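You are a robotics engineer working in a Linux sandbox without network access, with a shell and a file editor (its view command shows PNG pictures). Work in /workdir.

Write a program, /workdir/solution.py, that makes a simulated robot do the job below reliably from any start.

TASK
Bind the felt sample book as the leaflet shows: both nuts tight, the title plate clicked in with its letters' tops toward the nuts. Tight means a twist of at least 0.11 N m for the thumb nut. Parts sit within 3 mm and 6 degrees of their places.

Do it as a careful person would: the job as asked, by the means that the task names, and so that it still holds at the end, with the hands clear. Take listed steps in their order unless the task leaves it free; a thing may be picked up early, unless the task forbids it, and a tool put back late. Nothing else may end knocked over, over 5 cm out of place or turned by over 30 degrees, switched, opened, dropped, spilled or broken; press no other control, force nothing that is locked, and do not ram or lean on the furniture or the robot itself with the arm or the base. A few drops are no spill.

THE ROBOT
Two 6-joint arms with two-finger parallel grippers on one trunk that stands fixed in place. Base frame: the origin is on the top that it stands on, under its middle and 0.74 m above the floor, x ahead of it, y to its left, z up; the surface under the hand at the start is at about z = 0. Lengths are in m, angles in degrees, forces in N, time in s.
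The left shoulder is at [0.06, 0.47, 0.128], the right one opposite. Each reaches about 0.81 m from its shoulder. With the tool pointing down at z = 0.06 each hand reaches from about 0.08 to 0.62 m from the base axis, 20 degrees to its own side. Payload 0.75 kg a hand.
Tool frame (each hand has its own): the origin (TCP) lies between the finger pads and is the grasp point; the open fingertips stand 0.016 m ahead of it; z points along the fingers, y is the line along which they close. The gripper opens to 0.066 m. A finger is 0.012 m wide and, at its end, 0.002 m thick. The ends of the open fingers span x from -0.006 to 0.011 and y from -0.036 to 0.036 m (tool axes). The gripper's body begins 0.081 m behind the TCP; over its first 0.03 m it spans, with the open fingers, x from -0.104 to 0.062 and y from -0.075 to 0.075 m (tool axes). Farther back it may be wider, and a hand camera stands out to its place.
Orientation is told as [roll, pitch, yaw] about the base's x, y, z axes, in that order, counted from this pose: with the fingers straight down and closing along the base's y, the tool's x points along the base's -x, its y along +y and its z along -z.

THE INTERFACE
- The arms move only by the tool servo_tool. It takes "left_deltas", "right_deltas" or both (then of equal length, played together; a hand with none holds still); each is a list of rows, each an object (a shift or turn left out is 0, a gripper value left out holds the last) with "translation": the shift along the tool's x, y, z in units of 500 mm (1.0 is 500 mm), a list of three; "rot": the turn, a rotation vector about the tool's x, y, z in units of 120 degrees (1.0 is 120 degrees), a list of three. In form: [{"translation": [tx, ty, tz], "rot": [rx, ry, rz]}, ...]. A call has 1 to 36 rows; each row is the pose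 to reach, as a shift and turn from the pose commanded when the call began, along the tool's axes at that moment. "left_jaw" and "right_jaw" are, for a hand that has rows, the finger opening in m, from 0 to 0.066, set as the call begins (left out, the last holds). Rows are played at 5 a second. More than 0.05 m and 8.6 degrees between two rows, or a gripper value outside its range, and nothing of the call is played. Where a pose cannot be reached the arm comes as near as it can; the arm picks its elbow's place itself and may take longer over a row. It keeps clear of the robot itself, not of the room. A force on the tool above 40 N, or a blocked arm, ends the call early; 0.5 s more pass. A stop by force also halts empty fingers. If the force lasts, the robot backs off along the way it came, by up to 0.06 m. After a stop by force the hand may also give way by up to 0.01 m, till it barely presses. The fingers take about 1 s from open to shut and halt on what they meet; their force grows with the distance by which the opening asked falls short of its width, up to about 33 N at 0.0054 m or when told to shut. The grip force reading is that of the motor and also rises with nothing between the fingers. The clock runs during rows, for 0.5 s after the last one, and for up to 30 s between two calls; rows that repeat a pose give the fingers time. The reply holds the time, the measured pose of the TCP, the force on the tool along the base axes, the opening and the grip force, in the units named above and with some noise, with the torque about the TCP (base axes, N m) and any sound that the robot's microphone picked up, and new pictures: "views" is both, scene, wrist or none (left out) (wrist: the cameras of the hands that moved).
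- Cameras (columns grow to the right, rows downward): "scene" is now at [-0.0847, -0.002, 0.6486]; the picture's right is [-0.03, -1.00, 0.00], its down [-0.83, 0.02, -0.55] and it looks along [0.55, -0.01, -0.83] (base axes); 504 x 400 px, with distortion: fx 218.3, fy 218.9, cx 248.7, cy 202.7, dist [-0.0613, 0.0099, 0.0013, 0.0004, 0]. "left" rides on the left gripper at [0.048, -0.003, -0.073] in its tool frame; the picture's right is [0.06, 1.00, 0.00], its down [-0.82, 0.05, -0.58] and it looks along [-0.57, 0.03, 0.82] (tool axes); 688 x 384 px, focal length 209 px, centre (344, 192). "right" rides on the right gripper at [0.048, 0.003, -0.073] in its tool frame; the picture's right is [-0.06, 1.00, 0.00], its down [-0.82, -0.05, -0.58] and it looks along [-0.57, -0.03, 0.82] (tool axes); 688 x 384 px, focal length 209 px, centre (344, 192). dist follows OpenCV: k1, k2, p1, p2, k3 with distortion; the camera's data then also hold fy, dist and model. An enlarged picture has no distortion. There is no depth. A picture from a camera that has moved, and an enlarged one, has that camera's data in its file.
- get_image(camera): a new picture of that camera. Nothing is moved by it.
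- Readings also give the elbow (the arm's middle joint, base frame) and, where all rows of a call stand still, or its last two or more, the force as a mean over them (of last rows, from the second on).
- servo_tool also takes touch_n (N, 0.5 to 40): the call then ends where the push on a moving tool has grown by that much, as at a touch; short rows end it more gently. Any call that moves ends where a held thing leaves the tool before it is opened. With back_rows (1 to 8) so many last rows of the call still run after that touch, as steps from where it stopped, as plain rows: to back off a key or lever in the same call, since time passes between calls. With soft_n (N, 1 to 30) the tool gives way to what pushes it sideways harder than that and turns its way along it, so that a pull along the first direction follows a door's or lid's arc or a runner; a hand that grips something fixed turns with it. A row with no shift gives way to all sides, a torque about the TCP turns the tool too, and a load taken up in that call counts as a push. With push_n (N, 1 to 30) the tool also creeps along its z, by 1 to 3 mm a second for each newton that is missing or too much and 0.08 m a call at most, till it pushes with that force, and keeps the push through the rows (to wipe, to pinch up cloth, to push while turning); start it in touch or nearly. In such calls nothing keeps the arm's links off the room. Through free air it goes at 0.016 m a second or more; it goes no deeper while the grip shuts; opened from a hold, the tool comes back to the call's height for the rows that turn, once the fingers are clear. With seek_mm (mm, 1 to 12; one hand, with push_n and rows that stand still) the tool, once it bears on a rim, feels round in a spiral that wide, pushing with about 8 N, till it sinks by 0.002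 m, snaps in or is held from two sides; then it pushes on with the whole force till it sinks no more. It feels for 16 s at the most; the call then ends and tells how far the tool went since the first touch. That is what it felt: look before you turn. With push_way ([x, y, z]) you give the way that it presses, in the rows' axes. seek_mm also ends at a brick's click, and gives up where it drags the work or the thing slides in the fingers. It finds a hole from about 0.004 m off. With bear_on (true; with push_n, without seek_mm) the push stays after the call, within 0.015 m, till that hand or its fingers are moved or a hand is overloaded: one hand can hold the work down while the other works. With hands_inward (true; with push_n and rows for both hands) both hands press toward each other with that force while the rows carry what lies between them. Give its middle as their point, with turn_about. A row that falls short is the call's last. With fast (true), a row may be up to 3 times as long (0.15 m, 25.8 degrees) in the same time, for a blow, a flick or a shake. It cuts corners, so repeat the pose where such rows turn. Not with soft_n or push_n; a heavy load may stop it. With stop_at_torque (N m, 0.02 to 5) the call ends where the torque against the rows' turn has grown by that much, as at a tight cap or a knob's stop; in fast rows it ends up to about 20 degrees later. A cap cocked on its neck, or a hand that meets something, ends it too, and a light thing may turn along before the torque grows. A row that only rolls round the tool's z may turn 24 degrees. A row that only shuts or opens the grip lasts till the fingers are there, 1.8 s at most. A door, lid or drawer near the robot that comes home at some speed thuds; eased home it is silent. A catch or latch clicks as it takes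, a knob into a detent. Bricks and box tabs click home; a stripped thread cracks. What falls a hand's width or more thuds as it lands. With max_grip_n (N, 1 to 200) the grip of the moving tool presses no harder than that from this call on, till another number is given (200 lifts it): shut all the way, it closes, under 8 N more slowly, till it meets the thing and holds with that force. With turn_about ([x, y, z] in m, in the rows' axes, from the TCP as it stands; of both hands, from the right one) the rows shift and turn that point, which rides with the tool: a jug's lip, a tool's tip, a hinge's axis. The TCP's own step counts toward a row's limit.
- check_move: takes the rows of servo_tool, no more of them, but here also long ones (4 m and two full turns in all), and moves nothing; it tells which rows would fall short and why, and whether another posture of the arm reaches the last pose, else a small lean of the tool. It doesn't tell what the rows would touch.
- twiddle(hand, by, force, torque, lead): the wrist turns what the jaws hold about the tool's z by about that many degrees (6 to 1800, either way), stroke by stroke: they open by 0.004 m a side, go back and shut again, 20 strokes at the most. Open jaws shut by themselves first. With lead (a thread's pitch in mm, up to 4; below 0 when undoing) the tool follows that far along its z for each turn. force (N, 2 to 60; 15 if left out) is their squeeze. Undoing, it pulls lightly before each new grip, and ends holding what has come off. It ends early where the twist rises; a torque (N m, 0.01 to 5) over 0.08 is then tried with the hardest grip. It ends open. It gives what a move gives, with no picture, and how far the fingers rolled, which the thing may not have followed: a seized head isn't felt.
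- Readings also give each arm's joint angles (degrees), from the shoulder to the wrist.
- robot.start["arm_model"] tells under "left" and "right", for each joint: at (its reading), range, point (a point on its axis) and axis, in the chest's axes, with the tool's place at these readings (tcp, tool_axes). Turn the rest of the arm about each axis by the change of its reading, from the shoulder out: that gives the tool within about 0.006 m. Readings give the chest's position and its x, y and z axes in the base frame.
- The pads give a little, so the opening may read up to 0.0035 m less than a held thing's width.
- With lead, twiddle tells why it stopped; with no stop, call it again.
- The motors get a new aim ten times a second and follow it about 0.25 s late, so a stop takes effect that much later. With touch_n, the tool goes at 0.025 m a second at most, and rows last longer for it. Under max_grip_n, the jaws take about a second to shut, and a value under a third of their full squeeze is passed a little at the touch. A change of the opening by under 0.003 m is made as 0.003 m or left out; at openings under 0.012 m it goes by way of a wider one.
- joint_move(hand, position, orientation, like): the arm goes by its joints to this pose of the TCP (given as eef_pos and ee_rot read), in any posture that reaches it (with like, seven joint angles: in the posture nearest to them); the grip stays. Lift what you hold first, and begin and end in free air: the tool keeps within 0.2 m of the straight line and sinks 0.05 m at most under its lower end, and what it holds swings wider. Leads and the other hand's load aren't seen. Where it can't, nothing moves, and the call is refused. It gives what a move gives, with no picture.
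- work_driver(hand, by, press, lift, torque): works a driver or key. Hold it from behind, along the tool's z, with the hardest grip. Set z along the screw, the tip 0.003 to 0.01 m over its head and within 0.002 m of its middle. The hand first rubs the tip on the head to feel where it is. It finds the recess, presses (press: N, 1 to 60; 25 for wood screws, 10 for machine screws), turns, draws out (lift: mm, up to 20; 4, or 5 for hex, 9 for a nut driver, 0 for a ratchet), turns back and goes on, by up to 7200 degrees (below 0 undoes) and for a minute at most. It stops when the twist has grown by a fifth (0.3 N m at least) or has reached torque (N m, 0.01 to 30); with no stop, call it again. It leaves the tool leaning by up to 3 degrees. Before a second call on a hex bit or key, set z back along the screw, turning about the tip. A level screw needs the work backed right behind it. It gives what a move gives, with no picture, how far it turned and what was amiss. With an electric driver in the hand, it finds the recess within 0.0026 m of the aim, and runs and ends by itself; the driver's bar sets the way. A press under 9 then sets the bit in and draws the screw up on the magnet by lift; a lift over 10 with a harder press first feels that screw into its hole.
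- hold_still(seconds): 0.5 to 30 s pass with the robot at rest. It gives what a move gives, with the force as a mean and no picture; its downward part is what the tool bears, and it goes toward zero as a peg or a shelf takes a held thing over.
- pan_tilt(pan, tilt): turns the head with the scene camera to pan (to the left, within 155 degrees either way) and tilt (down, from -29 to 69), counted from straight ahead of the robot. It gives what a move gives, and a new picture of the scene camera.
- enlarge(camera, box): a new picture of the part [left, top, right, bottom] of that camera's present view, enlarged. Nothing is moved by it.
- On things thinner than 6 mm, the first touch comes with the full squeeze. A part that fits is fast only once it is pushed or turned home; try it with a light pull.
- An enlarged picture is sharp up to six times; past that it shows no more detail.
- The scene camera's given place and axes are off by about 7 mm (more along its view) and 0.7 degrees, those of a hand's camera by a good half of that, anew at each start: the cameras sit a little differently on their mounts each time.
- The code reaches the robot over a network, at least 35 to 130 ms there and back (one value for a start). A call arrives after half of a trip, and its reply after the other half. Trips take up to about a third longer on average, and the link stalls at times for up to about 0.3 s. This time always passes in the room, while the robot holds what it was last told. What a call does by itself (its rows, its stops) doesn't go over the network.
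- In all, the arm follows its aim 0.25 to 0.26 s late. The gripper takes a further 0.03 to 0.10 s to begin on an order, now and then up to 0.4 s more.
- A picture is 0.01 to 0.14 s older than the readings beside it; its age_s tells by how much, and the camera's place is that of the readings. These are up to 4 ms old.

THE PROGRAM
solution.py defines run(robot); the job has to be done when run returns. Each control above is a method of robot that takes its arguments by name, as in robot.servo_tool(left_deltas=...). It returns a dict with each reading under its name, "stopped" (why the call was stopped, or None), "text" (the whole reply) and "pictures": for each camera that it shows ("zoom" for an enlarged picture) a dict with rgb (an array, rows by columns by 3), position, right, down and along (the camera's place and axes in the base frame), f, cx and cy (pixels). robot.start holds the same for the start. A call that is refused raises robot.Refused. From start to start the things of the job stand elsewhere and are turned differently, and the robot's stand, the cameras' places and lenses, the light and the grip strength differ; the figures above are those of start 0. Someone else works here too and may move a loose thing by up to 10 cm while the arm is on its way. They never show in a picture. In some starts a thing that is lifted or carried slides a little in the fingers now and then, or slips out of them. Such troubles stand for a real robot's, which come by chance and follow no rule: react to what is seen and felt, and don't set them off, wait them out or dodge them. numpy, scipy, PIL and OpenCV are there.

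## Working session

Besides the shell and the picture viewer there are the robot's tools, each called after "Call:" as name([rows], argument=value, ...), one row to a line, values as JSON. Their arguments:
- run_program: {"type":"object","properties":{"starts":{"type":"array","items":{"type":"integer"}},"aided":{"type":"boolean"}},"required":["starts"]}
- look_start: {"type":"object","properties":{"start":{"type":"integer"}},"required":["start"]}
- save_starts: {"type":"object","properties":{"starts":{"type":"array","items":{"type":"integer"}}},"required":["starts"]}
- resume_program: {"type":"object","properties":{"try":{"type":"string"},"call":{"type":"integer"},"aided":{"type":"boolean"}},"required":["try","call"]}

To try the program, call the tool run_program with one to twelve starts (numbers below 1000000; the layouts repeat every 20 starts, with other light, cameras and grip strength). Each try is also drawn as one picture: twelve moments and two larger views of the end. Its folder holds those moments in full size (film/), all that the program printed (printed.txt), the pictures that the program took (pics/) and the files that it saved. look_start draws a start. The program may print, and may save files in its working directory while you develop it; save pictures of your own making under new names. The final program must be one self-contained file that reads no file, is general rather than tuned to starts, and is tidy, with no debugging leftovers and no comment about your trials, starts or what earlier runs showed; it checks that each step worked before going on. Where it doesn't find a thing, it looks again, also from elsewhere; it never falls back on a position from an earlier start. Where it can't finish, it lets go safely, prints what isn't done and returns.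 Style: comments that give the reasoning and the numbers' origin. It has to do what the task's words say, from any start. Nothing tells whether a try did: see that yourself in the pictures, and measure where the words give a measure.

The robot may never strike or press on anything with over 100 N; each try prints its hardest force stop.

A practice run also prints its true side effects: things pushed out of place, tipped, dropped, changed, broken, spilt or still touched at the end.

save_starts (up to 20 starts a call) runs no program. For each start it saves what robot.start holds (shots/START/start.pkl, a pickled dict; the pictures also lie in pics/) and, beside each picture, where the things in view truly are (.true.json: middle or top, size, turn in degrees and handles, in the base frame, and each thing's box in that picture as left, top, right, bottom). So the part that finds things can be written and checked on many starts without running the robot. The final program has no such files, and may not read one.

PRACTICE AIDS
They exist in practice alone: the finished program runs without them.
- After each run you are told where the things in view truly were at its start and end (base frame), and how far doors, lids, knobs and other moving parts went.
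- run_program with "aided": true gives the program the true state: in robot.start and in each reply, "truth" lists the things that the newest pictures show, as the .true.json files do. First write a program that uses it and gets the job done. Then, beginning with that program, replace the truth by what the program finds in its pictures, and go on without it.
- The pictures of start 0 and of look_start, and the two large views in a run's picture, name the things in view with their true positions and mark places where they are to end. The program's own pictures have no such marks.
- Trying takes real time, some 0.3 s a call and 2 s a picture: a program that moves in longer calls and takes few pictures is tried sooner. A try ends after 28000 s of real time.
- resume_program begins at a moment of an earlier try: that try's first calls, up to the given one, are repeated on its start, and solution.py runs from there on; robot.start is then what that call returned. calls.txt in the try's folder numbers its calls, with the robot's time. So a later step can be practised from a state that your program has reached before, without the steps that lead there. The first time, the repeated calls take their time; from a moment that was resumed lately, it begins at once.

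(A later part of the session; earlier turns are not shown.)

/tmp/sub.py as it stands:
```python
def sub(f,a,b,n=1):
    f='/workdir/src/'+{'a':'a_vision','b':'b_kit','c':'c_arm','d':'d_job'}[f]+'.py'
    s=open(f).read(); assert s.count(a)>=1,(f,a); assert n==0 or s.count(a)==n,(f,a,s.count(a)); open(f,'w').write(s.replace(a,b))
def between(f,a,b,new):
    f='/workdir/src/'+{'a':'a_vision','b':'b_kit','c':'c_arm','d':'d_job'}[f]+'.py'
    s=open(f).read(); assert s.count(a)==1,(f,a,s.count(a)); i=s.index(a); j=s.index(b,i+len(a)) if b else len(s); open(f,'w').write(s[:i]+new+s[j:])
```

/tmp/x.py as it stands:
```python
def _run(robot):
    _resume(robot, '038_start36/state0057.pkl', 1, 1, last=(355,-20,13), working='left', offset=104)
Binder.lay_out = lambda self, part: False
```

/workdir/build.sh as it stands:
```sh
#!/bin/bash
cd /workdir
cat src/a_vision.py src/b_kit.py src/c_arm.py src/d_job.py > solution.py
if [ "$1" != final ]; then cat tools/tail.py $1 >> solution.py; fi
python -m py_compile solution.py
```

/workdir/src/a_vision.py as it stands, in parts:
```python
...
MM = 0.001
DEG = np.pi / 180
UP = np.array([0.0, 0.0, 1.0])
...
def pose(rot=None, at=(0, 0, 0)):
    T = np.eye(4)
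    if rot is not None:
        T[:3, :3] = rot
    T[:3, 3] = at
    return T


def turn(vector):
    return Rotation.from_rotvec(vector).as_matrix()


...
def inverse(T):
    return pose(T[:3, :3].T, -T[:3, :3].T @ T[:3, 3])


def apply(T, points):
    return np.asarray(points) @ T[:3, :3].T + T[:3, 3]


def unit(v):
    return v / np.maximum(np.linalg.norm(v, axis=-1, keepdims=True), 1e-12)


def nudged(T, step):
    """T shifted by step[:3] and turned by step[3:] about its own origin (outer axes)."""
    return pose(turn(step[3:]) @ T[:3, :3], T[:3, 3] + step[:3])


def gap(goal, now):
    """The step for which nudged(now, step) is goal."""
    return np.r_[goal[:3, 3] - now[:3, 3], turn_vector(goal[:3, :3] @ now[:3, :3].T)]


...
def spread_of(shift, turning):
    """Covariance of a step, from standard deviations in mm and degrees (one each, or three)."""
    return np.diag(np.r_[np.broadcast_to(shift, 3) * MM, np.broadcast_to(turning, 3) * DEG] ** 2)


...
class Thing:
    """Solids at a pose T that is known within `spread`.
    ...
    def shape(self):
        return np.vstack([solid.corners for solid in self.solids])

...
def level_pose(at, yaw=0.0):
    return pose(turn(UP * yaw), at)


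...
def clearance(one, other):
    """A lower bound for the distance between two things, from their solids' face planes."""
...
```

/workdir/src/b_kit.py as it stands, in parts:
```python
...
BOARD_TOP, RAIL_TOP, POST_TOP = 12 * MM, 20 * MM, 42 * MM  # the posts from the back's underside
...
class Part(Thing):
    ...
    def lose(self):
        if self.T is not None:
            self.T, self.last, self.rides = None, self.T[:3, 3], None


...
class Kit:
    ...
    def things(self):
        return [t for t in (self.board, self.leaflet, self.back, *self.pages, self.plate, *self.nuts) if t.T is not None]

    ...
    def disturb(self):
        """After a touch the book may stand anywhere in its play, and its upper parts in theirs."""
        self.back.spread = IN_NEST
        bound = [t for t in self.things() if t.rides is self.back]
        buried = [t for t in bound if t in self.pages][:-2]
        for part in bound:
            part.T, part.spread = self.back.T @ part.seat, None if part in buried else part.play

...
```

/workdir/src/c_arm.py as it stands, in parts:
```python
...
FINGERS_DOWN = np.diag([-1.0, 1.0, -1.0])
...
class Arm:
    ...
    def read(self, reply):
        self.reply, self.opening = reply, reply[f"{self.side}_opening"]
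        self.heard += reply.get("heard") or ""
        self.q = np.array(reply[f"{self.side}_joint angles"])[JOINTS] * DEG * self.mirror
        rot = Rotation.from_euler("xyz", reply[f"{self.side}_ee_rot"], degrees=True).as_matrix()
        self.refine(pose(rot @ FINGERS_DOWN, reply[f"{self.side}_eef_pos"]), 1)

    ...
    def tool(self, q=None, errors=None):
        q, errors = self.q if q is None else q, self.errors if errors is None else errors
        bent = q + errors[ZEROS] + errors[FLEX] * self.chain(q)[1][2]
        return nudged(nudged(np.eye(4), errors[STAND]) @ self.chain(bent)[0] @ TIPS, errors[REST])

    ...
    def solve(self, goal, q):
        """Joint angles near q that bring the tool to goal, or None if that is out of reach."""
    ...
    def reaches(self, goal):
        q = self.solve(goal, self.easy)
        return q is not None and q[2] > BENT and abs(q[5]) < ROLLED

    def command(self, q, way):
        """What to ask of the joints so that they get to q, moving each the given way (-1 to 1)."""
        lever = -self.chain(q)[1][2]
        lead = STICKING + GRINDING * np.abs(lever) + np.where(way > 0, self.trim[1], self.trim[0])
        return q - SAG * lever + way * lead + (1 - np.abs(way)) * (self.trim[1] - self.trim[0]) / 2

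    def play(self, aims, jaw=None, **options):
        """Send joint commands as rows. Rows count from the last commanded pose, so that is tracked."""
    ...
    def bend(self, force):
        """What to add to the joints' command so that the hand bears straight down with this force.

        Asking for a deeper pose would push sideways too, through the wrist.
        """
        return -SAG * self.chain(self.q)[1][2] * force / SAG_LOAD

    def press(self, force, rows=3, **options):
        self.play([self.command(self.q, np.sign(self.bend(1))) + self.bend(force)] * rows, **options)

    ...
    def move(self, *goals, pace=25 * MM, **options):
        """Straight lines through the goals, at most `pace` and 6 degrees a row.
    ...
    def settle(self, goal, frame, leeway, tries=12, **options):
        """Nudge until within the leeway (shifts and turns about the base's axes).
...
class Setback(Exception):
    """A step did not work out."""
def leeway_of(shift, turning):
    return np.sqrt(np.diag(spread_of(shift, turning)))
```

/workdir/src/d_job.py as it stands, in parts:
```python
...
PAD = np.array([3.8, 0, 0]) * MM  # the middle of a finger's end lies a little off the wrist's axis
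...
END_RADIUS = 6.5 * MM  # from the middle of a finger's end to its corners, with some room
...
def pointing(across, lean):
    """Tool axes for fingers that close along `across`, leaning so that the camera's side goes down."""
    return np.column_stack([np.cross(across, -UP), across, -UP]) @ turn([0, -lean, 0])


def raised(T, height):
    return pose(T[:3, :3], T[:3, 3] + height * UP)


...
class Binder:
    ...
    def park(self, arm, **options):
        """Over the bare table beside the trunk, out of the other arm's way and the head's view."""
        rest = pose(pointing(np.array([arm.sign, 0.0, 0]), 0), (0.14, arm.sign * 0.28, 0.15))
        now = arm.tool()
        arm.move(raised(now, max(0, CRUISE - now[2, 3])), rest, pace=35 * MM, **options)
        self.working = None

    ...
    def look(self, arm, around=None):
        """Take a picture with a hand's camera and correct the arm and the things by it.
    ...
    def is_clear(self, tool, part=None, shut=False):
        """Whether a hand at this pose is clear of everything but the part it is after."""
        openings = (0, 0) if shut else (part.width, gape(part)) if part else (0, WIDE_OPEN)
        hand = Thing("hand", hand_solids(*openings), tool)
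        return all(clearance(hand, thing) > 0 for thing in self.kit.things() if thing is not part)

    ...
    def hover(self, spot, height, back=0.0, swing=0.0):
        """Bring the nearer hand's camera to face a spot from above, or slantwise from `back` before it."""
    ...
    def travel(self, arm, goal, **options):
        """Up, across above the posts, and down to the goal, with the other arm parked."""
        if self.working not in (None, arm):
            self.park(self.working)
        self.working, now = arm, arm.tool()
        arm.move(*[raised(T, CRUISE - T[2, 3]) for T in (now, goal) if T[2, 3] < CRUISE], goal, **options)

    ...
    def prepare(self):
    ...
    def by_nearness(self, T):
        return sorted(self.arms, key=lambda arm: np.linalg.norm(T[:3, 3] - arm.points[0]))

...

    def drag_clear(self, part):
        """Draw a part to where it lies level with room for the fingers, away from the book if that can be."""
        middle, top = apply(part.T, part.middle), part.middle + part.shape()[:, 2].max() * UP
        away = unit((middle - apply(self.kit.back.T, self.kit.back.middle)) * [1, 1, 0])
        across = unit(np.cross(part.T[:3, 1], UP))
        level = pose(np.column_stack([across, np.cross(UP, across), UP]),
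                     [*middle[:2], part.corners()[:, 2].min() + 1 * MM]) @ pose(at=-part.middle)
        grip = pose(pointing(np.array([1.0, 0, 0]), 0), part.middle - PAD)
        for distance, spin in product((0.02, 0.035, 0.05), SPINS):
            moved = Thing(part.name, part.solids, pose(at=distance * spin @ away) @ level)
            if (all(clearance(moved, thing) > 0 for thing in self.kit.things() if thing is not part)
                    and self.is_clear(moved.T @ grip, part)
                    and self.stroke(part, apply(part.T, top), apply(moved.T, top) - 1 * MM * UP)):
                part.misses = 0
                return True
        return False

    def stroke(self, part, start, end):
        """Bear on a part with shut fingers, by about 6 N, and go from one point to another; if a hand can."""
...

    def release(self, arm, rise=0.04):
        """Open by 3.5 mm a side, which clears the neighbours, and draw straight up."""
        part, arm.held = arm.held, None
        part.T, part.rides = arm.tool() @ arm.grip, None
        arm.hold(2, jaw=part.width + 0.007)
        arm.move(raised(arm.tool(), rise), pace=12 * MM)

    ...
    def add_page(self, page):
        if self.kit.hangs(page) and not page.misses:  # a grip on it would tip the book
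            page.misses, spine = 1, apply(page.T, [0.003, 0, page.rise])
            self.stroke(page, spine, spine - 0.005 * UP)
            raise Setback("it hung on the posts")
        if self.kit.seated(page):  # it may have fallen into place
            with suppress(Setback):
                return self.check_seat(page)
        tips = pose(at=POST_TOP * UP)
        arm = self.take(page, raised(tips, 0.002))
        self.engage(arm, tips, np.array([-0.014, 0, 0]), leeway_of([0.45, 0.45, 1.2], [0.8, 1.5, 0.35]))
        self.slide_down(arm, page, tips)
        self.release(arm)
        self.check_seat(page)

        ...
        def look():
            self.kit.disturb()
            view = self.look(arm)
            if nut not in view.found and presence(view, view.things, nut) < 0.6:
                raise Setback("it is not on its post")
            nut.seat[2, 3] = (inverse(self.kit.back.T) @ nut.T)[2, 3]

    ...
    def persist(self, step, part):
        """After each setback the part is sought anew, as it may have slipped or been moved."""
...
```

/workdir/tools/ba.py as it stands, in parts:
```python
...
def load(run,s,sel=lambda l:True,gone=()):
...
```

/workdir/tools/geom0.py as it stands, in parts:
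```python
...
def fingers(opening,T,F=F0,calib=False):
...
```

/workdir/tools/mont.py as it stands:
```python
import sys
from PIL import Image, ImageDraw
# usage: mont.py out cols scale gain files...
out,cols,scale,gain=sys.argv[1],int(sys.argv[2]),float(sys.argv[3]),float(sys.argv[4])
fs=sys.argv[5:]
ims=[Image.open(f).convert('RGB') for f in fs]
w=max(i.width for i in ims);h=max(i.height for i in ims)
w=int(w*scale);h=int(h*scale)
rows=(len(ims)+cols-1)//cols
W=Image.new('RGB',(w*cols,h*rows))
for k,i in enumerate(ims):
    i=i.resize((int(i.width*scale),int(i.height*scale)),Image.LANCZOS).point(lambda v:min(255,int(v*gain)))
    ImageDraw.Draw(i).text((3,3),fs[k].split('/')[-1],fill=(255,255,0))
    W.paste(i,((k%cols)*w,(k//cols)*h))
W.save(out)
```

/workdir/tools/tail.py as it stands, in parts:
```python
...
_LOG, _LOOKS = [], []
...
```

Call:
resume_program(try="038_start36", call=104)

```text
start 36: the program ran to its end; ended at 346 s after 115 calls; force stops 0; side effects: none; picture: runs/040_start36/film.png
truly, at the start (base frame, m): green sample leaf middle [0.275, 0.164, 0.022], turned -90.0 degrees; spacer strip middle [0.275, 0.325, 0.022], turned -90.0 degrees; blue sample leaf middle [0.455, -0.186, 0.022], turned -90.0 degrees; spacer strip middle [0.365, 0.325, 0.022], turned -90.0 degrees; red sample leaf middle [0.455, 0.164, 0.022], turned -90.0 degrees; spacer strip middle [0.455, 0.325, 0.022], turned -90.0 degrees; yellow sample leaf middle [0.275, -0.186, 0.022], turned -90.0 degrees; spacer strip middle [0.275, -0.345, 0.022], turned -90.0 degrees; pink sample leaf middle [0.365, 0.164, 0.022], turned -90.0 degrees; spacer strip middle [0.365, -0.345, 0.022], turned -90.0 degrees; front cover middle [0.365, -0.181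, 0.023], turned -90.0 degrees; thumb nut middle [0.367, -0.071, 0.019], turned -84.0 degrees; thumb nut middle [0.428, 0.046, 0.019], turned 131.0 degrees; title plate middle [0.465, -0.01, 0.023], turned -90.0 degrees; back cover middle [0.305, -0.01, 0.033], turned -90.0 degrees; sample book kit board middle [0.365, -0.01, 0.01], turned -90.0 degrees
truly, at the end (base frame, m): green sample leaf middle [0.303, -0.012, 0.019], turned -90.0 degrees; spacer strip middle [0.322, -0.01, 0.021], turned -90.0 degrees; blue sample leaf middle [0.455, -0.186, 0.022], turned -90.0 degrees; spacer strip middle [0.365, 0.325, 0.022], turned -90.0 degrees; red sample leaf middle [0.455, 0.164, 0.022], turned -90.0 degrees; spacer strip middle [0.455, 0.325, 0.022], turned -90.0 degrees; yellow sample leaf middle [0.275, -0.186, 0.022], turned -90.0 degrees; spacer strip middle [0.275, -0.345, 0.022], turned -90.0 degrees; pink sample leaf middle [0.365, 0.164, 0.022], turned -90.0 degrees; spacer strip middle [0.365, -0.345, 0.022], turned -90.0 degrees; front cover middle [0.365, -0.181, 0.023], turned -90.0 degrees; thumb nut middle [0.428, 0.046, 0.019], turned 131.0 degrees; title plate middle [0.465, -0.01, 0.023], turned -90.0 degrees; back cover middle [0.304, -0.01, 0.033], turned -90.0 degrees; sample book kit board middle [0.365, -0.01, 0.01], turned -90.0 degrees
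troked spacer 1 0 [360.47 -20.82  15.4 ] [380.46 -20.9   15.2 ] [ 0.28 -1.77 -0.12] [-2.9, -2.9, 0.0]
spacer 1: it lay badly and has been moved
  look 14 call 161 right blur 0.9 met 1.00 of 580 back cover:61/61
  candidate [361.02 -24.58  20.  ] 2.6028068
  look 15 call 163 right blur 0.9 met 1.00 of 621 back cover:79/80
  ways [(83, 0), (83, 0), (75, 6), (74, 4), (72, 7), (69, 4), (62, 24), (61, 1)] [361.65 -20.18  12.89]
  look 16 call 165 right blur 2.3 met 0.94 of 554 back cover:122/132
  ways [(174, 0), (171, 0), (162, 2), (161, 2), (158, 2), (154, 2)] [361.44 -20.5   12.73]
  look 17 call 167 right blur 1.6 met 0.91 of 770 back cover:97/151
  nest [-0.65  0.72 -1.04 -0.49  0.72 -0.66 -0.65  0.65 -1.24 -0.49  0.65 -0.86]
  look 18 call 169 right blur 0.8 met 0.92 of 311 back cover:56/68
  stroked spacer 1 0 [361.86 -20.41  15.38] [381.85 -20.3   15.24] [ 0.25 -1.65 -0.02] [-1.1, -2.2, -0.8]
spacer 1: it lay badly and has been moved
  look 19 call 184 right blur 0.9 met 1.00 of 585 back cover:64/66
  candidate [363.92 -24.15  20.  ] 2.7126288
  look 20 call 186 right blur 0.9 met 1.00 of 619 back cover:69/70
  ways [(85, 0), (82, 0), (69, 23)] [364.64 -19.81  12.9 ]
  look 21 call 188 right blur 2.2 met 0.95 of 555 back cover:127/136
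  ways [(172, 0), (164, 0)] [364.58 -20.07  12.72]
  look 22 call 190 right blur 1.6 met 0.92 of 772 back cover:112/158
  nest [-0.71  0.8  -1.28 -0.54  0.8  -0.99 -0.7   0.73 -0.99 -0.54  0.73 -0.71]
  look 23 call 192 right blur 1.0 met 0.97 of 518 back cover:31/31
  shut 0.0149 [  -2.49    3.8     1.59 1000.  ]
  look 24 call 200 right blur 0.9 met 0.97 of 504 back cover:82/85 spacer 1:125/132
   back moved [ 0.11 -0.09  0.09 -0.01  0.05  0.17] grip [ 0.01 -0.08 -0.08  0.27 -0.04 -0.19]
   beside [-13.35   0.26   7.4    0.09  -0.74  -0.04] [-0.9, -2.1, -1.3]
   aligned [ 0.27 -0.41  2.44 -0.18 -0.01  0.19] [0.4, -0.8, -0.5]
   engaged [-0.29 -0.34 -6.05 -0.68  0.49  0.  ] [0.3, 1.4, 0.0]
  look 25 call 213 right blur 0.7 met 0.92 of 416 back cover:41/51 spacer 1:101/123
   back moved [-0.37  0.01  0.01  0.01 -0.   -0.1 ] grip [-0.23  0.03 -0.24  0.09  0.4  -0.  ]
   seen [ 0.55  0.02 -5.81 -1.11  0.31  0.08] [0.3, 1.4, 0.0]
   centred [ 0.55  0.02 -5.81 -1.11  0.31  0.08] [0.3, 1.4, 0.0]
   ledge [ -0.04  -0.32 -13.38  -1.57   0.8    0.06] [-1.5, -1.5, -1.0]
  look 26 call 218 right blur 0.5 met 0.97 of 532 back cover:103/107
  lies True 1.00 [-0.4  -0.07  0.04  0.   -0.04 -0.05]
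CHECKPOINT 218 spacer 1
real 111 cpu 27
```

```bash
cd /workdir && grep -v "look\|cand" runs/040_start36/printed.txt | head -24 | sed 's/ways \[\(([^)]*)\).*\] \[/ways \1 [/' | cut -c1-150
```

```text
== spacer 1
  ways (80, 0) [354.83 -21.82  13.01]
  ways (137, 3) [354.19 -22.08  14.45]
  stroked spacer 1 0 [354.31 -21.98  17.34] [374.17 -22.83  15.19] [ 0.97 -0.25 -0.09] [2.4, 2.7, 0.4]
spacer 1: it lay badly and has been moved
  ways (90, 0) [357.26 -20.84  12.91]
  ways (177, 0) [357.02 -21.13  12.75]
  nest [-0.7   0.74 -1.19 -0.51  0.74 -0.85 -0.7   0.67 -1.07 -0.51  0.67 -0.72]
  stroked spacer 1 0 [357.51 -21.01  15.39] [377.5  -21.17  15.26] [ 1.34 -1.13 -0.99] [3.8, 6.3, 0.9]
spacer 1: it lay badly and has been moved
  ways (87, 0) [360.19 -20.7   12.91]
  ways (180, 0) [360.   -20.97  12.72]
  nest [-0.61  0.67 -1.26 -0.59  0.67 -0.71 -0.61  0.66 -1.4  -0.59  0.66 -0.85]
  stroked spacer 1 0 [360.47 -20.82  15.4 ] [380.46 -20.9   15.2 ] [ 0.28 -1.77 -0.12] [-2.9, -2.9, 0.0]
spacer 1: it lay badly and has been moved
  ways (83, 0) [361.65 -20.18  12.89]
  ways (174, 0) [361.44 -20.5   12.73]
  nest [-0.65  0.72 -1.04 -0.49  0.72 -0.66 -0.65  0.65 -1.24 -0.49  0.65 -0.86]
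  stroked spacer 1 0 [361.86 -20.41  15.38] [381.85 -20.3   15.24] [ 0.25 -1.65 -0.02] [-1.1, -2.2, -0.8]
spacer 1: it lay badly and has been moved
  ways (85, 0) [364.64 -19.81  12.9 ]
  ways (172, 0) [364.58 -20.07  12.72]
  nest [-0.71  0.8  -1.28 -0.54  0.8  -0.99 -0.7   0.73 -0.99 -0.54  0.73 -0.71]
  shut 0.0149 [  -2.49    3.8     1.59 1000.  ]
```

```bash
cd /workdir && cat > /tmp/x2.py <<'E'
def _stroke(self, part, start, end):
    arm = self.arms[1]
    rot = pointing(unit(np.cross(UP, start - arm.points[0])), 0)
    first, last = (pose(rot, point - rot @ PAD) for point in (start, end))
    self.travel(arm, raised(first, 0.02), jaw=0)
    self.look(arm)
    arm.move(raised(first, 0.005), pace=8 * MM)
    arm.settle(raised(first, 0.001), np.eye(4), leeway_of([1.5, 1.5, 1.2], 3), tries=6, touching=True)
    arm.press(3, rows=2)
    print('pressed', gap(arm.tool(), first)[:3] / MM, arm.reply['right_force'])
    q = arm.q; q0 = arm.solve(raised(first, -0.001), q)
    for k in range(1, 7):
        q1 = arm.solve(raised(nudged(first, gap(last, first) * k / 6), -0.001), q0)
        arm.play([arm.command(q1, np.clip((q1 - q0) / (0.08 * DEG), -1, 1)) + arm.bend(5)] * 2); q0 = q1
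        print(k, gap(arm.tool(), first)[:3] / MM, arm.reply['right_force'])
        p = self.robot.enlarge(camera='right', box=[258, 108, 430, 204])
    raise SystemError
Binder.stroke = _stroke
E
cat /tmp/x.py /tmp/x2.py > /tmp/x3.py; ./build.sh /tmp/x3.py
```

```text
(no output)
```

Call:
resume_program(try="038_start36", call=104)

```text
start 36: the program ran to its end; ended at 200 s after 25 calls; force stops 0; side effects: felt strip is still touched; picture: runs/041_start36/film.png
truly, at the start (base frame, m): green sample leaf middle [0.275, 0.164, 0.022], turned -90.0 degrees; spacer strip middle [0.275, 0.325, 0.022], turned -90.0 degrees; blue sample leaf middle [0.455, -0.186, 0.022], turned -90.0 degrees; spacer strip middle [0.365, 0.325, 0.022], turned -90.0 degrees; red sample leaf middle [0.455, 0.164, 0.022], turned -90.0 degrees; spacer strip middle [0.455, 0.325, 0.022], turned -90.0 degrees; yellow sample leaf middle [0.275, -0.186, 0.022], turned -90.0 degrees; spacer strip middle [0.275, -0.345, 0.022], turned -90.0 degrees; pink sample leaf middle [0.365, 0.164, 0.022], turned -90.0 degrees; spacer strip middle [0.365, -0.345, 0.022], turned -90.0 degrees; front cover middle [0.365, -0.181, 0.023], turned -90.0 degrees; thumb nut middle [0.367, -0.071, 0.019], turned -84.0 degrees; thumb nut middle [0.428, 0.046, 0.019], turned 131.0 degrees; title plate middle [0.465, -0.01, 0.023], turned -90.0 degrees; back cover middle [0.305, -0.01, 0.033], turned -90.0 degrees; sample book kit board middle [0.365, -0.01, 0.01], turned -90.0 degrees
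truly, at the end (base frame, m): green sample leaf middle [0.305, -0.012, 0.019], turned -90.0 degrees; spacer strip middle [0.349, -0.01, 0.014], turned -85.0 degrees; blue sample leaf middle [0.455, -0.186, 0.022], turned -90.0 degrees; spacer strip middle [0.365, 0.325, 0.022], turned -90.0 degrees; red sample leaf middle [0.455, 0.164, 0.022], turned -90.0 degrees; spacer strip middle [0.455, 0.325, 0.022], turned -90.0 degrees; yellow sample leaf middle [0.275, -0.186, 0.022], turned -90.0 degrees; spacer strip middle [0.275, -0.345, 0.022], turned -90.0 degrees; pink sample leaf middle [0.365, 0.164, 0.022], turned -90.0 degrees; spacer strip middle [0.365, -0.345, 0.022], turned -90.0 degrees; front cover middle [0.365, -0.181, 0.023], turned -90.0 degrees; thumb nut middle [0.367, -0.071, 0.019], turned -84.0 degrees; title plate middle [0.465, -0.01, 0.023], turned -90.0 degrees; sample book kit board middle [0.365, -0.01, 0.01], turned -90.0 degrees; back cover middle [0.306, -0.011, 0.033], turned -90.0 degrees; leaflet middle [0.625, -0.01, 0.133], turned -90.0 degrees
== spacer 1
  look 0 call 109 right blur 1.0 met 0.99 of 586 back cover:63/63
  candidate [352.75 -22.25  20.  ] 2.8426552
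  look 1 call 111 right blur 1.0 met 0.96 of 613 back cover:61/82
  ways [(88, 0), (85, 0), (77, 3), (77, 5), (76, 3), (76, 7), (75, 5), (74, 6)] [354.92 -21.77  13.01]
  look 2 call 113 right blur 0.7 met 0.89 of 350 back cover:43/76
pressed [ 0.4  -0.3   0.57] [2.5, 4.6, 11.8]
1 [0.64 0.33 0.83] [-7.0, -8.8, 10.7]
2 [ 0.78  0.42 -0.94] [-8.5, -10.8, 8.6]
3 [ 0.88  0.59 -1.02] [-10.0, -13.7, 10.5]
4 [ 3.82  2.84 -0.91] [-10.8, -11.4, 9.5]
5 [ 5.1   3.63 -1.11] [-10.1, -10.9, 10.4]
6 [ 7.51  4.74 -1.03] [-10.6, -11.2, 10.9]
Traceback (most recent call last):
  File "solution.py", line 1767, in run
    _run(_Logged(robot))
    ~~~~^^^^^^^^^^^^^^^^
  File "solution.py", line 1790, in _run
    _resume(robot, '038_start36/state0057.pkl', 1, 1, last=(355,-20,13), working='left', offset=104)
    ~~~~~~~^^^^^^^^^^^^^^^^^^^^^^^^^^^^^^^^^^^^^^^^^^^^^^^^^^^^^^^^^^^^^^^^^^^^^^^^^^^^^^^^^^^^^^^^^
  File "solution.py", line 1787, in _resume
    print("==", part.name); b.persist(step, part); b.checkpoint(part.name)
                            ~~~~~~~~~^^^^^^^^^^^^
  File "solution.py", line 1681, in persist
    return step(part)
  File "solution.py", line 1440, in add_page
    arm = self.take(page, raised(tips, 0.002))
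  File "solution.py", line 1276, in take
    moved = part.misses % 2 == 0 and self.lay_out(part) or self.drag_clear(part)
                                                           ~~~~~~~~~~~~~~~^^^^^^
  File "solution.py", line 1313, in drag_clear
    and self.stroke(part, apply(part.T, top), apply(moved.T, top) - 1 * MM * UP)):
        ~~~~~~~~~~~^^^^^^^^^^^^^^^^^^^^^^^^^^^^^^^^^^^^^^^^^^^^^^^^^^^^^^^^^^^^^
  File "solution.py", line 1808, in _stroke
    raise SystemError
SystemError

real 20 cpu 5
```

```bash
cd /workdir && grep -A7 pressed runs/041_start36/printed.txt; python tools/mont.py pics/m.png 3 0.6 1.3 $(ls runs/041_start36/pics/*.png | tail -6)
```

```text
pressed [ 0.4  -0.3   0.57] [2.5, 4.6, 11.8]
1 [0.64 0.33 0.83] [-7.0, -8.8, 10.7]
2 [ 0.78  0.42 -0.94] [-8.5, -10.8, 8.6]
3 [ 0.88  0.59 -1.02] [-10.0, -13.7, 10.5]
4 [ 3.82  2.84 -0.91] [-10.8, -11.4, 9.5]
5 [ 5.1   3.63 -1.11] [-10.1, -10.9, 10.4]
6 [ 7.51  4.74 -1.03] [-10.6, -11.2, 10.9]
Traceback (most recent call last):
```

View /workdir/pics/m.png

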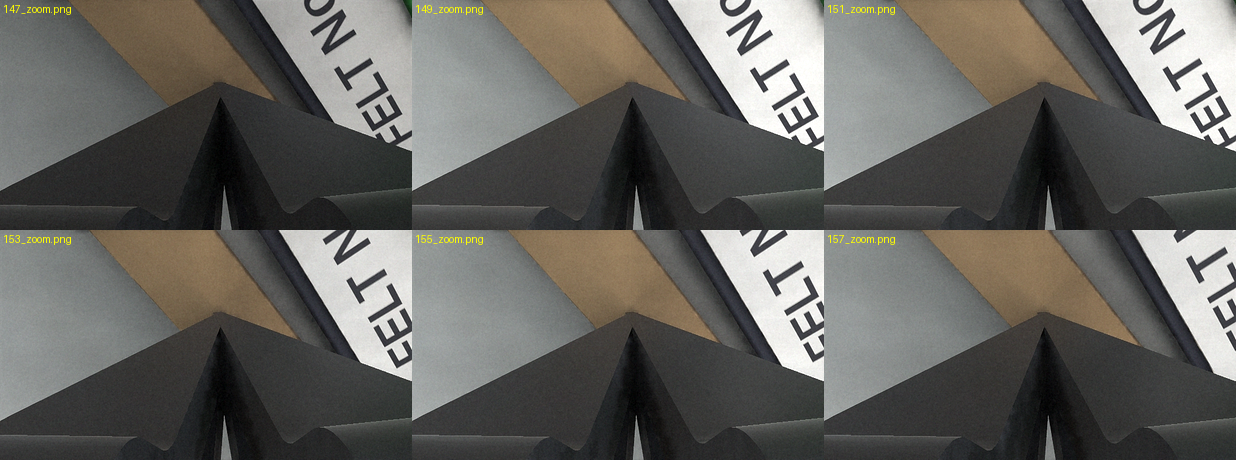

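```bash
cd /workdir && cat > /tmp/e.py <<'E'
exec(open('/tmp/sub.py').read())
sub('d','self.drag_clear(part)','self.rake(part)')
between('d','    def drag_clear(self','    def release(','''    def rake(self, part):
        """Push a part by a long edge to where it lies level, with room for the fingers."""
        middle, ground = apply(part.T, part.middle), part.corners()[:, 2].min()
        across = unit(np.cross(part.T[:3, 1], UP))
        level = pose(np.column_stack([across, np.cross(UP, across), UP]), [*middle[:2], ground + 1 * MM])
        for distance, side in product((0.02, 0.03, 0.045), (1, -1)):
            moved = Thing(part.name, part.solids, level @ pose(at=[side * distance, 0, 0] - part.middle))
            edge = apply(part.T, part.middle - [side * part.width / 2, 0, 0])
            if (all(clearance(moved, thing) > 0 for thing in self.kit.things() if thing is not part)
                    and self.is_clear(moved.T @ pose(FINGERS_DOWN[:, [1, 0, 2]] * [1, -1, 1], part.middle), part)
                    and self.shove(part, edge, side * across, side * across * distance, bear=1.5)):
                part.misses = 0
                return True
        return False

    def shove(self, part, point, facing, way, bear=0):
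        """Push a point of a part along a way, with shut fingers that have their flat back toward `facing`."""
        for tilt, lean, arm, side in product((0, 14, -14, 28, -28), (0, 15), self.by_nearness(part.T), (1, -1)):
            rot = turn(np.cross(UP, facing) * tilt * DEG) @ pointing(side * facing, lean * DEG)
            tool = pose(rot, point - 0.003 * unit(way) - rot @ PAD + END_RADIUS * np.sin(lean * DEG) * UP)
            end = pose(at=way + 0.003 * unit(way)) @ tool
            if arm.reaches(tool) and arm.reaches(end) and self.is_clear(raised(tool, 1.5 * MM), part, shut=True):
                self.travel(arm, raised(tool, 0.02), jaw=0)
                self.look(arm)
                arm.move(raised(tool, 0.006), pace=8 * MM)
                arm.settle(tool, np.eye(4), leeway_of([0.8, 0.8, 1], 3), tries=8, touching=True)
                arm.move(end, pace=3 * MM, touching=True, bear=bear)
                print("  shoved", part.name, tilt, lean, point / MM, way / MM, gap(arm.tool(), end)[:3] / MM, arm.reply[f"{arm.side}_force"])
                arm.move(raised(pose(at=-0.002 * unit(way)) @ arm.tool(), 0.02), pace=8 * MM, touching=True)
                return True
        return False

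    def nest_book(self):
        """A mishap can leave the book riding on a corner of its nest, 3 mm high: push it back in."""
        back = self.kit.back
        corners = back.shape()[:8:2]
        for _ in range(4):
            arm = self.hover(back.home[:3, 3], 0.09)
            if arm is None:
                return
            self.kit.disturb()
            back.spread = spread_of([2.5, 2.5, 1], [1, 2, 2])
            self.look(arm, back.corners())
            off = apply(inverse(back.home) @ back.T, corners) - (corners - back.middle)
            print("  nest", off.ravel() / MM)
            if off[:, 2].max() < 2 * MM and np.abs(off).max() < 4 * MM:
                back.T = level_pose([*back.T[:2, 3], BOARD_TOP], np.arctan2(back.T[1, 0], back.T[0, 0]))
                return self.kit.disturb()
            corner, axis = np.unravel_index(np.abs(off[:, :2]).argmax(), (4, 2))
            outward = np.eye(3)[axis] * np.sign(off[corner, axis])
            # The point lies on the edge that is out, clear of the corner blocks.
            point = back.middle + outward * [0.028, 0.069, 0] + [0, 0.5 * corners[corner, 1] * (axis == 0), 0.002]
            inward = -back.home[:3, :3] @ outward
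            self.shove(back, apply(back.T, point), inward, inward * (abs(off[corner, axis]) + 0.001))

''')
sub('d','''            page.misses, spine = 1, apply(page.T, [0.003, 0, page.rise])
            self.stroke(page, spine, spine - 0.005 * UP)
''','''            page.misses = 1
            self.shove(page, apply(page.T, [0.003, 0, page.rise]), self.kit.back.T[:3, 0], -0.008 * UP)
''')
sub('d','pose(FINGERS_DOWN[:, [1, 0, 2]] * [1, -1, 1], part.middle)','pose(pointing(np.array([1.0, 0, 0]), 0), part.middle)')
E
python /tmp/e.py; ./build.sh /tmp/x.py; cat > /tmp/x50.py <<'E'
def _fresh(robot, offset):
    start = dict(robot.start); start['arm_model'] = _pickle.load(open('/workdir/shots/10/start.pkl', 'rb'))['arm_model']
    start['pictures'] = {c: robot.get_image(camera=c)['pictures'][c] for c in ('scene', 'left', 'right')}
    robot.start = start; _LOG.extend([None] * offset)
    b = Binder(robot); b.prepare(); b.checkpoint('prepared'); return b
def _run(robot):
    b = _fresh(robot, CALL); g = b.kit.pages[0]; g.lose(); g.last = np.array([0.305, 0.04, 0.02]); n = []
    def step(page):
        if not n: n.append(1); raise Setback('first')
        b.add_page(page)
    print('== green'); b.persist(step, g); b.park(b.working)
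E
```

```text
(no output)
```

Call:
resume_program(try="038_start36", call=104)

```text
start 36: the program ran to its end; ended at 357 s after 120 calls; force stops 0; side effects: none; picture: runs/042_start36/film.png
truly, at the start (base frame, m): green sample leaf middle [0.275, 0.164, 0.022], turned -90.0 degrees; spacer strip middle [0.275, 0.325, 0.022], turned -90.0 degrees; blue sample leaf middle [0.455, -0.186, 0.022], turned -90.0 degrees; spacer strip middle [0.365, 0.325, 0.022], turned -90.0 degrees; red sample leaf middle [0.455, 0.164, 0.022], turned -90.0 degrees; spacer strip middle [0.455, 0.325, 0.022], turned -90.0 degrees; yellow sample leaf middle [0.275, -0.186, 0.022], turned -90.0 degrees; spacer strip middle [0.275, -0.345, 0.022], turned -90.0 degrees; pink sample leaf middle [0.365, 0.164, 0.022], turned -90.0 degrees; spacer strip middle [0.365, -0.345, 0.022], turned -90.0 degrees; front cover middle [0.365, -0.181, 0.023], turned -90.0 degrees; thumb nut middle [0.367, -0.071, 0.019], turned -84.0 degrees; thumb nut middle [0.428, 0.046, 0.019], turned 131.0 degrees; title plate middle [0.465, -0.01, 0.023], turned -90.0 degrees; back cover middle [0.305, -0.01, 0.033], turned -90.0 degrees; sample book kit board middle [0.365, -0.01, 0.01], turned -90.0 degrees
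truly, at the end (base frame, m): green sample leaf middle [0.305, -0.012, 0.019], turned -90.0 degrees; spacer strip middle [0.346, -0.012, 0.015], turned -87.0 degrees; blue sample leaf middle [0.455, -0.186, 0.022], turned -90.0 degrees; spacer strip middle [0.365, 0.325, 0.022], turned -90.0 degrees; red sample leaf middle [0.455, 0.164, 0.022], turned -90.0 degrees; spacer strip middle [0.455, 0.325, 0.022], turned -90.0 degrees; yellow sample leaf middle [0.275, -0.186, 0.022], turned -90.0 degrees; spacer strip middle [0.275, -0.345, 0.022], turned -90.0 degrees; pink sample leaf middle [0.365, 0.164, 0.022], turned -90.0 degrees; spacer strip middle [0.365, -0.345, 0.022], turned -90.0 degrees; front cover middle [0.365, -0.181, 0.023], turned -90.0 degrees; thumb nut middle [0.367, -0.071, 0.019], turned -84.0 degrees; thumb nut middle [0.428, 0.046, 0.019], turned 131.0 degrees; title plate middle [0.465, -0.01, 0.023], turned -90.0 degrees; back cover middle [0.306, -0.011, 0.033], turned -90.0 degrees; sample book kit board middle [0.365, -0.01, 0.01], turned -90.0 degrees
77, 3), (76, 0)] [354.89 -21.91  13.02]
  look 31 call 195 right blur 1.0 met 0.88 of 765 back cover:75/152
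  nest [ 0.66 -0.85  1.    0.18 -0.85  0.59  0.66 -0.65  1.3   0.18 -0.66  0.89]
spacer 1: no grip reaches it
  look 32 call 200 right blur 0.8 met 1.00 of 598 back cover:65/65
  candidate [352.92 -21.2   20.  ] 2.7900412
  look 33 call 202 right blur 0.9 met 0.96 of 611 back cover:56/79
  ways [(86, 0), (83, 0), (78, 7), (78, 6), (77, 10), (76, 3), (75, 2), (74, 5)] [354.84 -21.82  13.02]
  look 34 call 204 right blur 1.1 met 0.87 of 776 back cover:73/159
  nest [ 0.71 -0.82  0.86  0.27 -0.82  0.47  0.71 -0.65  1.25  0.27 -0.65  0.86]
spacer 1: no grip reaches it
  look 35 call 209 right blur 0.8 met 1.00 of 597 back cover:67/67
  candidate [352.93 -22.71  20.  ] 2.6828096
  look 36 call 211 right blur 0.8 met 0.96 of 623 back cover:57/82
  ways [(81, 0), (80, 0), (75, 6), (74, 6), (73, 7), (73, 7), (72, 4), (71, 3)] [354.86 -21.91  13.03]
  look 37 call 213 right blur 2.2 met 0.93 of 505 back cover:105/119
  ways [(143, 0), (143, 0), (138, 2), (137, 3), (137, 3), (137, 2), (137, 2), (136, 2)] [355.08 -20.31  13.02]
  look 38 call 215 right blur 1.5 met 0.87 of 764 back cover:74/156
  nest [ 0.74 -0.88  1.32  0.29 -0.89  1.18  0.74 -0.7   0.92  0.29 -0.7   0.78]
spacer 1: no grip reaches it
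  look 39 call 220 right blur 0.8 met 0.99 of 598 back cover:67/69
  candidate [352.91 -21.21  20.  ] 2.9162314
  look 40 call 222 right blur 0.9 met 0.96 of 627 back cover:60/86
  ways [(88, 0), (86, 0), (79, 6), (78, 7), (77, 5), (76, 3), (76, 7), (75, 4)] [354.83 -21.97  13.03]
  look 41 call 224 right blur 1.0 met 0.87 of 766 back cover:70/153
  nest [ 0.6  -0.75  1.12  0.3  -0.75  0.6   0.6  -0.63  1.38  0.3  -0.63  0.86]
spacer 1: no grip reaches it
Traceback (most recent call last):
  File "solution.py", line 1766, in run
    _run(_Logged(robot))
    ~~~~^^^^^^^^^^^^^^^^
  File "solution.py", line 1789, in _run
    _resume(robot, '038_start36/state0057.pkl', 1, 1, last=(355,-20,13), working='left', offset=104)
    ~~~~~~~^^^^^^^^^^^^^^^^^^^^^^^^^^^^^^^^^^^^^^^^^^^^^^^^^^^^^^^^^^^^^^^^^^^^^^^^^^^^^^^^^^^^^^^^^
  File "solution.py", line 1786, in _resume
    print("==", part.name); b.persist(step, part); b.checkpoint(part.name)
                            ~~~~~~~~~^^^^^^^^^^^^
  File "solution.py", line 1683, in persist
    raise Setback(f"the {part.name} could not be put in place")
<run_path>.Setback: the spacer 1 could not be put in place

real 136 cpu 60
```

```bash
cd /workdir && cat > tools/brief.sh <<'E'
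grep -v "^  look\|cand\|back moved\|aligned\|engaged\|centred\|ledge" /workdir/runs/$1*/printed.txt | sed 's/ways \[\(([^)]*)\).*\] \[/ways \1 [/' | cut -c1-150
E
sh tools/brief.sh 042 | head -14; sed 's/CALL/49/' /tmp/x50.py > /tmp/x3.py; ./build.sh /tmp/x3.py
```

```text
== spacer 1
  ways (86, 0) [354.9  -21.83  13.03]
spacer 1: no grip reaches it
  ways (90, 0) [354.91 -21.94  13.01]
  ways (146, 0) [355.07 -20.44  13.02]
  nest [ 0.71 -0.82  1.29  0.21 -0.82  0.92  0.71 -0.62  1.11  0.21 -0.62  0.75]
spacer 1: no grip reaches it
  ways (90, 0) [354.88 -21.84  13.03]
  ways (150, 0) [355.04 -20.35  13.02]
  nest [ 0.73 -0.82  1.39  0.3  -0.82  1.05  0.73 -0.65  1.07  0.29 -0.65  0.73]
spacer 1: no grip reaches it
  ways (88, 0) [354.85 -21.84  13.02]
  ways (145, 0) [355.06 -20.31  13.01]
  nest [ 0.65 -0.78  1.29  0.25 -0.78  0.73  0.65 -0.62  1.34  0.25 -0.62  0.77]
```

Call:
resume_program(try="038_start50", call=49)

```text
start 50: the program ran to its end; ended at 390 s after 169 calls; force stops 0; side effects: none; picture: runs/043_start50/film.png
truly, at the start (base frame, m): green sample leaf middle [0.275, 0.214, 0.022], turned -90.0 degrees; spacer strip middle [0.275, 0.375, 0.022], turned -90.0 degrees; blue sample leaf middle [0.455, -0.136, 0.022], turned -90.0 degrees; spacer strip middle [0.365, 0.375, 0.022], turned -90.0 degrees; red sample leaf middle [0.455, 0.214, 0.022], turned -90.0 degrees; spacer strip middle [0.455, 0.375, 0.022], turned -90.0 degrees; yellow sample leaf middle [0.275, -0.136, 0.022], turned -90.0 degrees; spacer strip middle [0.275, -0.295, 0.022], turned -90.0 degrees; pink sample leaf middle [0.365, 0.214, 0.022], turned -90.0 degrees; spacer strip middle [0.365, -0.295, 0.022], turned -90.0 degrees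; front cover middle [0.365, -0.131, 0.023], turned -90.0 degrees; thumb nut middle [0.524, -0.004, 0.011], turned 2.0 degrees; thumb nut middle [0.397, 0.106, 0.019], turned 6.0 degrees; title plate middle [0.465, 0.04, 0.023], turned -90.0 degrees; back cover middle [0.305, 0.04, 0.033], turned -90.0 degrees; sample book kit board middle [0.365, 0.04, 0.01], turned -90.0 degrees
truly, at the end (base frame, m): green sample leaf middle [0.3, 0.039, 0.021], turned -84.0 degrees; spacer strip middle [0.275, 0.375, 0.022], turned -90.0 degrees; blue sample leaf middle [0.455, -0.136, 0.022], turned -90.0 degrees; spacer strip middle [0.365, 0.375, 0.022], turned -90.0 degrees; red sample leaf middle [0.455, 0.214, 0.022], turned -90.0 degrees; spacer strip middle [0.455, 0.375, 0.022], turned -90.0 degrees; yellow sample leaf middle [0.275, -0.136, 0.022], turned -90.0 degrees; spacer strip middle [0.275, -0.295, 0.022], turned -90.0 degrees; pink sample leaf middle [0.365, 0.214, 0.022], turned -90.0 degrees; spacer strip middle [0.365, -0.295, 0.022], turned -90.0 degrees; front cover middle [0.365, -0.131, 0.023], turned -90.0 degrees; thumb nut middle [0.524, -0.004, 0.011], turned 2.0 degrees; thumb nut middle [0.397, 0.106, 0.019], turned 6.0 degrees; title plate middle [0.465, 0.04, 0.023], turned -90.0 degrees; back cover middle [0.3, 0.041, 0.035], turned -84.0 degrees; sample book kit board middle [0.365, 0.04, 0.01], turned -90.0 degrees
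over -28 0 [261.75  66.89  19.45] [18.39  0.    0.  ] [-15.61  -6.17  -2.01] [-5.8, 0.3, -1.0]
  look 28 call 174 left blur 1.6 met 0.55 of 667 back cover:50/106 thumb nut:56/56 thumb nut:0/0
  nest [  1.01  -0.95   4.93 -10.23  -1.41   4.49   0.7    3.58   1.16 -10.54   3.13   0.72]
  look 29 call 176 left blur 0.7 met 0.65 of 595 back cover:38/79 thumb nut:82/88 thumb nut:0/0
green leaf: it is not where it was
  look 30 call 181 left blur 0.8 met 0.91 of 552 back cover:35/79 thumb nut:24/25 thumb nut:0/0
  candidate [297.65  36.42  20.  ] 6.9118423
  look 31 call 183 left blur 0.8 met 0.91 of 505 back cover:62/103 thumb nut:40/40 thumb nut:0/0
  ways [(196, 3), (190, 0), (189, 3), (189, 3), (187, 2), (187, 3), (187, 3), (186, 3)] [314.55  37.99  18.45]
  look 32 call 185 left blur 0.9 met 0.98 of 646 back cover:93/101 thumb nut:54/55 thumb nut:0/0
  nest [  1.52  -1.76   3.8  -12.52  -2.48   3.82   1.13   3.92   0.6  -12.9    3.21   0.62]
  look 33 call 187 left blur 0.9 met 0.97 of 261 back cover:37/38 thumb nut:6/13 thumb nut:0/0
  shoved back cover 0 15 [265.1   68.21  17.81] [13.9  0.   0. ] [-14.07  -6.36  -1.9 ] [-3.0, -5.3, 0.5]
  look 34 call 193 left blur 1.2 met 0.96 of 670 back cover:132/153 thumb nut:55/56 thumb nut:0/0
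  nest [  1.3   -2.01   3.24 -12.76  -2.74   4.72   0.98   3.71   1.44 -13.09   2.98   2.92]
  look 35 call 195 left blur 0.8 met 0.97 of 304 back cover:70/72 thumb nut:14/21 thumb nut:0/0
  shoved back cover 0 15 [264.82  67.93  18.35] [14.09  0.    0.  ] [-12.45  -5.39   2.37] [-5.0, 2.0, 4.4]
  look 36 call 202 left blur 1.2 met 0.95 of 680 back cover:130/154 thumb nut:56/56 thumb nut:0/0
  nest [  1.26  -2.03   3.   -12.7   -2.76   5.04   0.95   3.65   1.69 -13.     2.92   3.73]
  look 37 call 204 left blur 0.8 met 0.97 of 286 back cover:69/71 thumb nut:10/16 thumb nut:0/0
  shoved back cover 0 15 [264.84  67.9   18.53] [14.  0.  0.] [-10.22  -6.34   2.36] [-3.2, -1.9, 2.5]
  look 38 call 210 left blur 1.2 met 0.87 of 621 back cover:83/159 thumb nut:56/56 thumb nut:0/0
  nest [  1.35  -1.97   3.05 -12.75  -2.7    3.36   1.05   3.75   2.44 -13.05   3.03   2.76]
  look 39 call 212 left blur 0.8 met 0.98 of 292 back cover:72/72 thumb nut:9/15 thumb nut:0/0
  shoved back cover 0 15 [264.79  67.98  17.29] [14.05  0.    0.  ] [-13.66  -6.53  -0.36] [-3.6, -2.3, 0.1]
  look 40 call 217 left blur 0.6 met 1.00 of 284 back cover:69/69 thumb nut:0/0 thumb nut:0/0
  lies True 0.95 [ 0.7   0.13 -0.84  0.01  0.93  0.01]
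real 180 cpu 40
```

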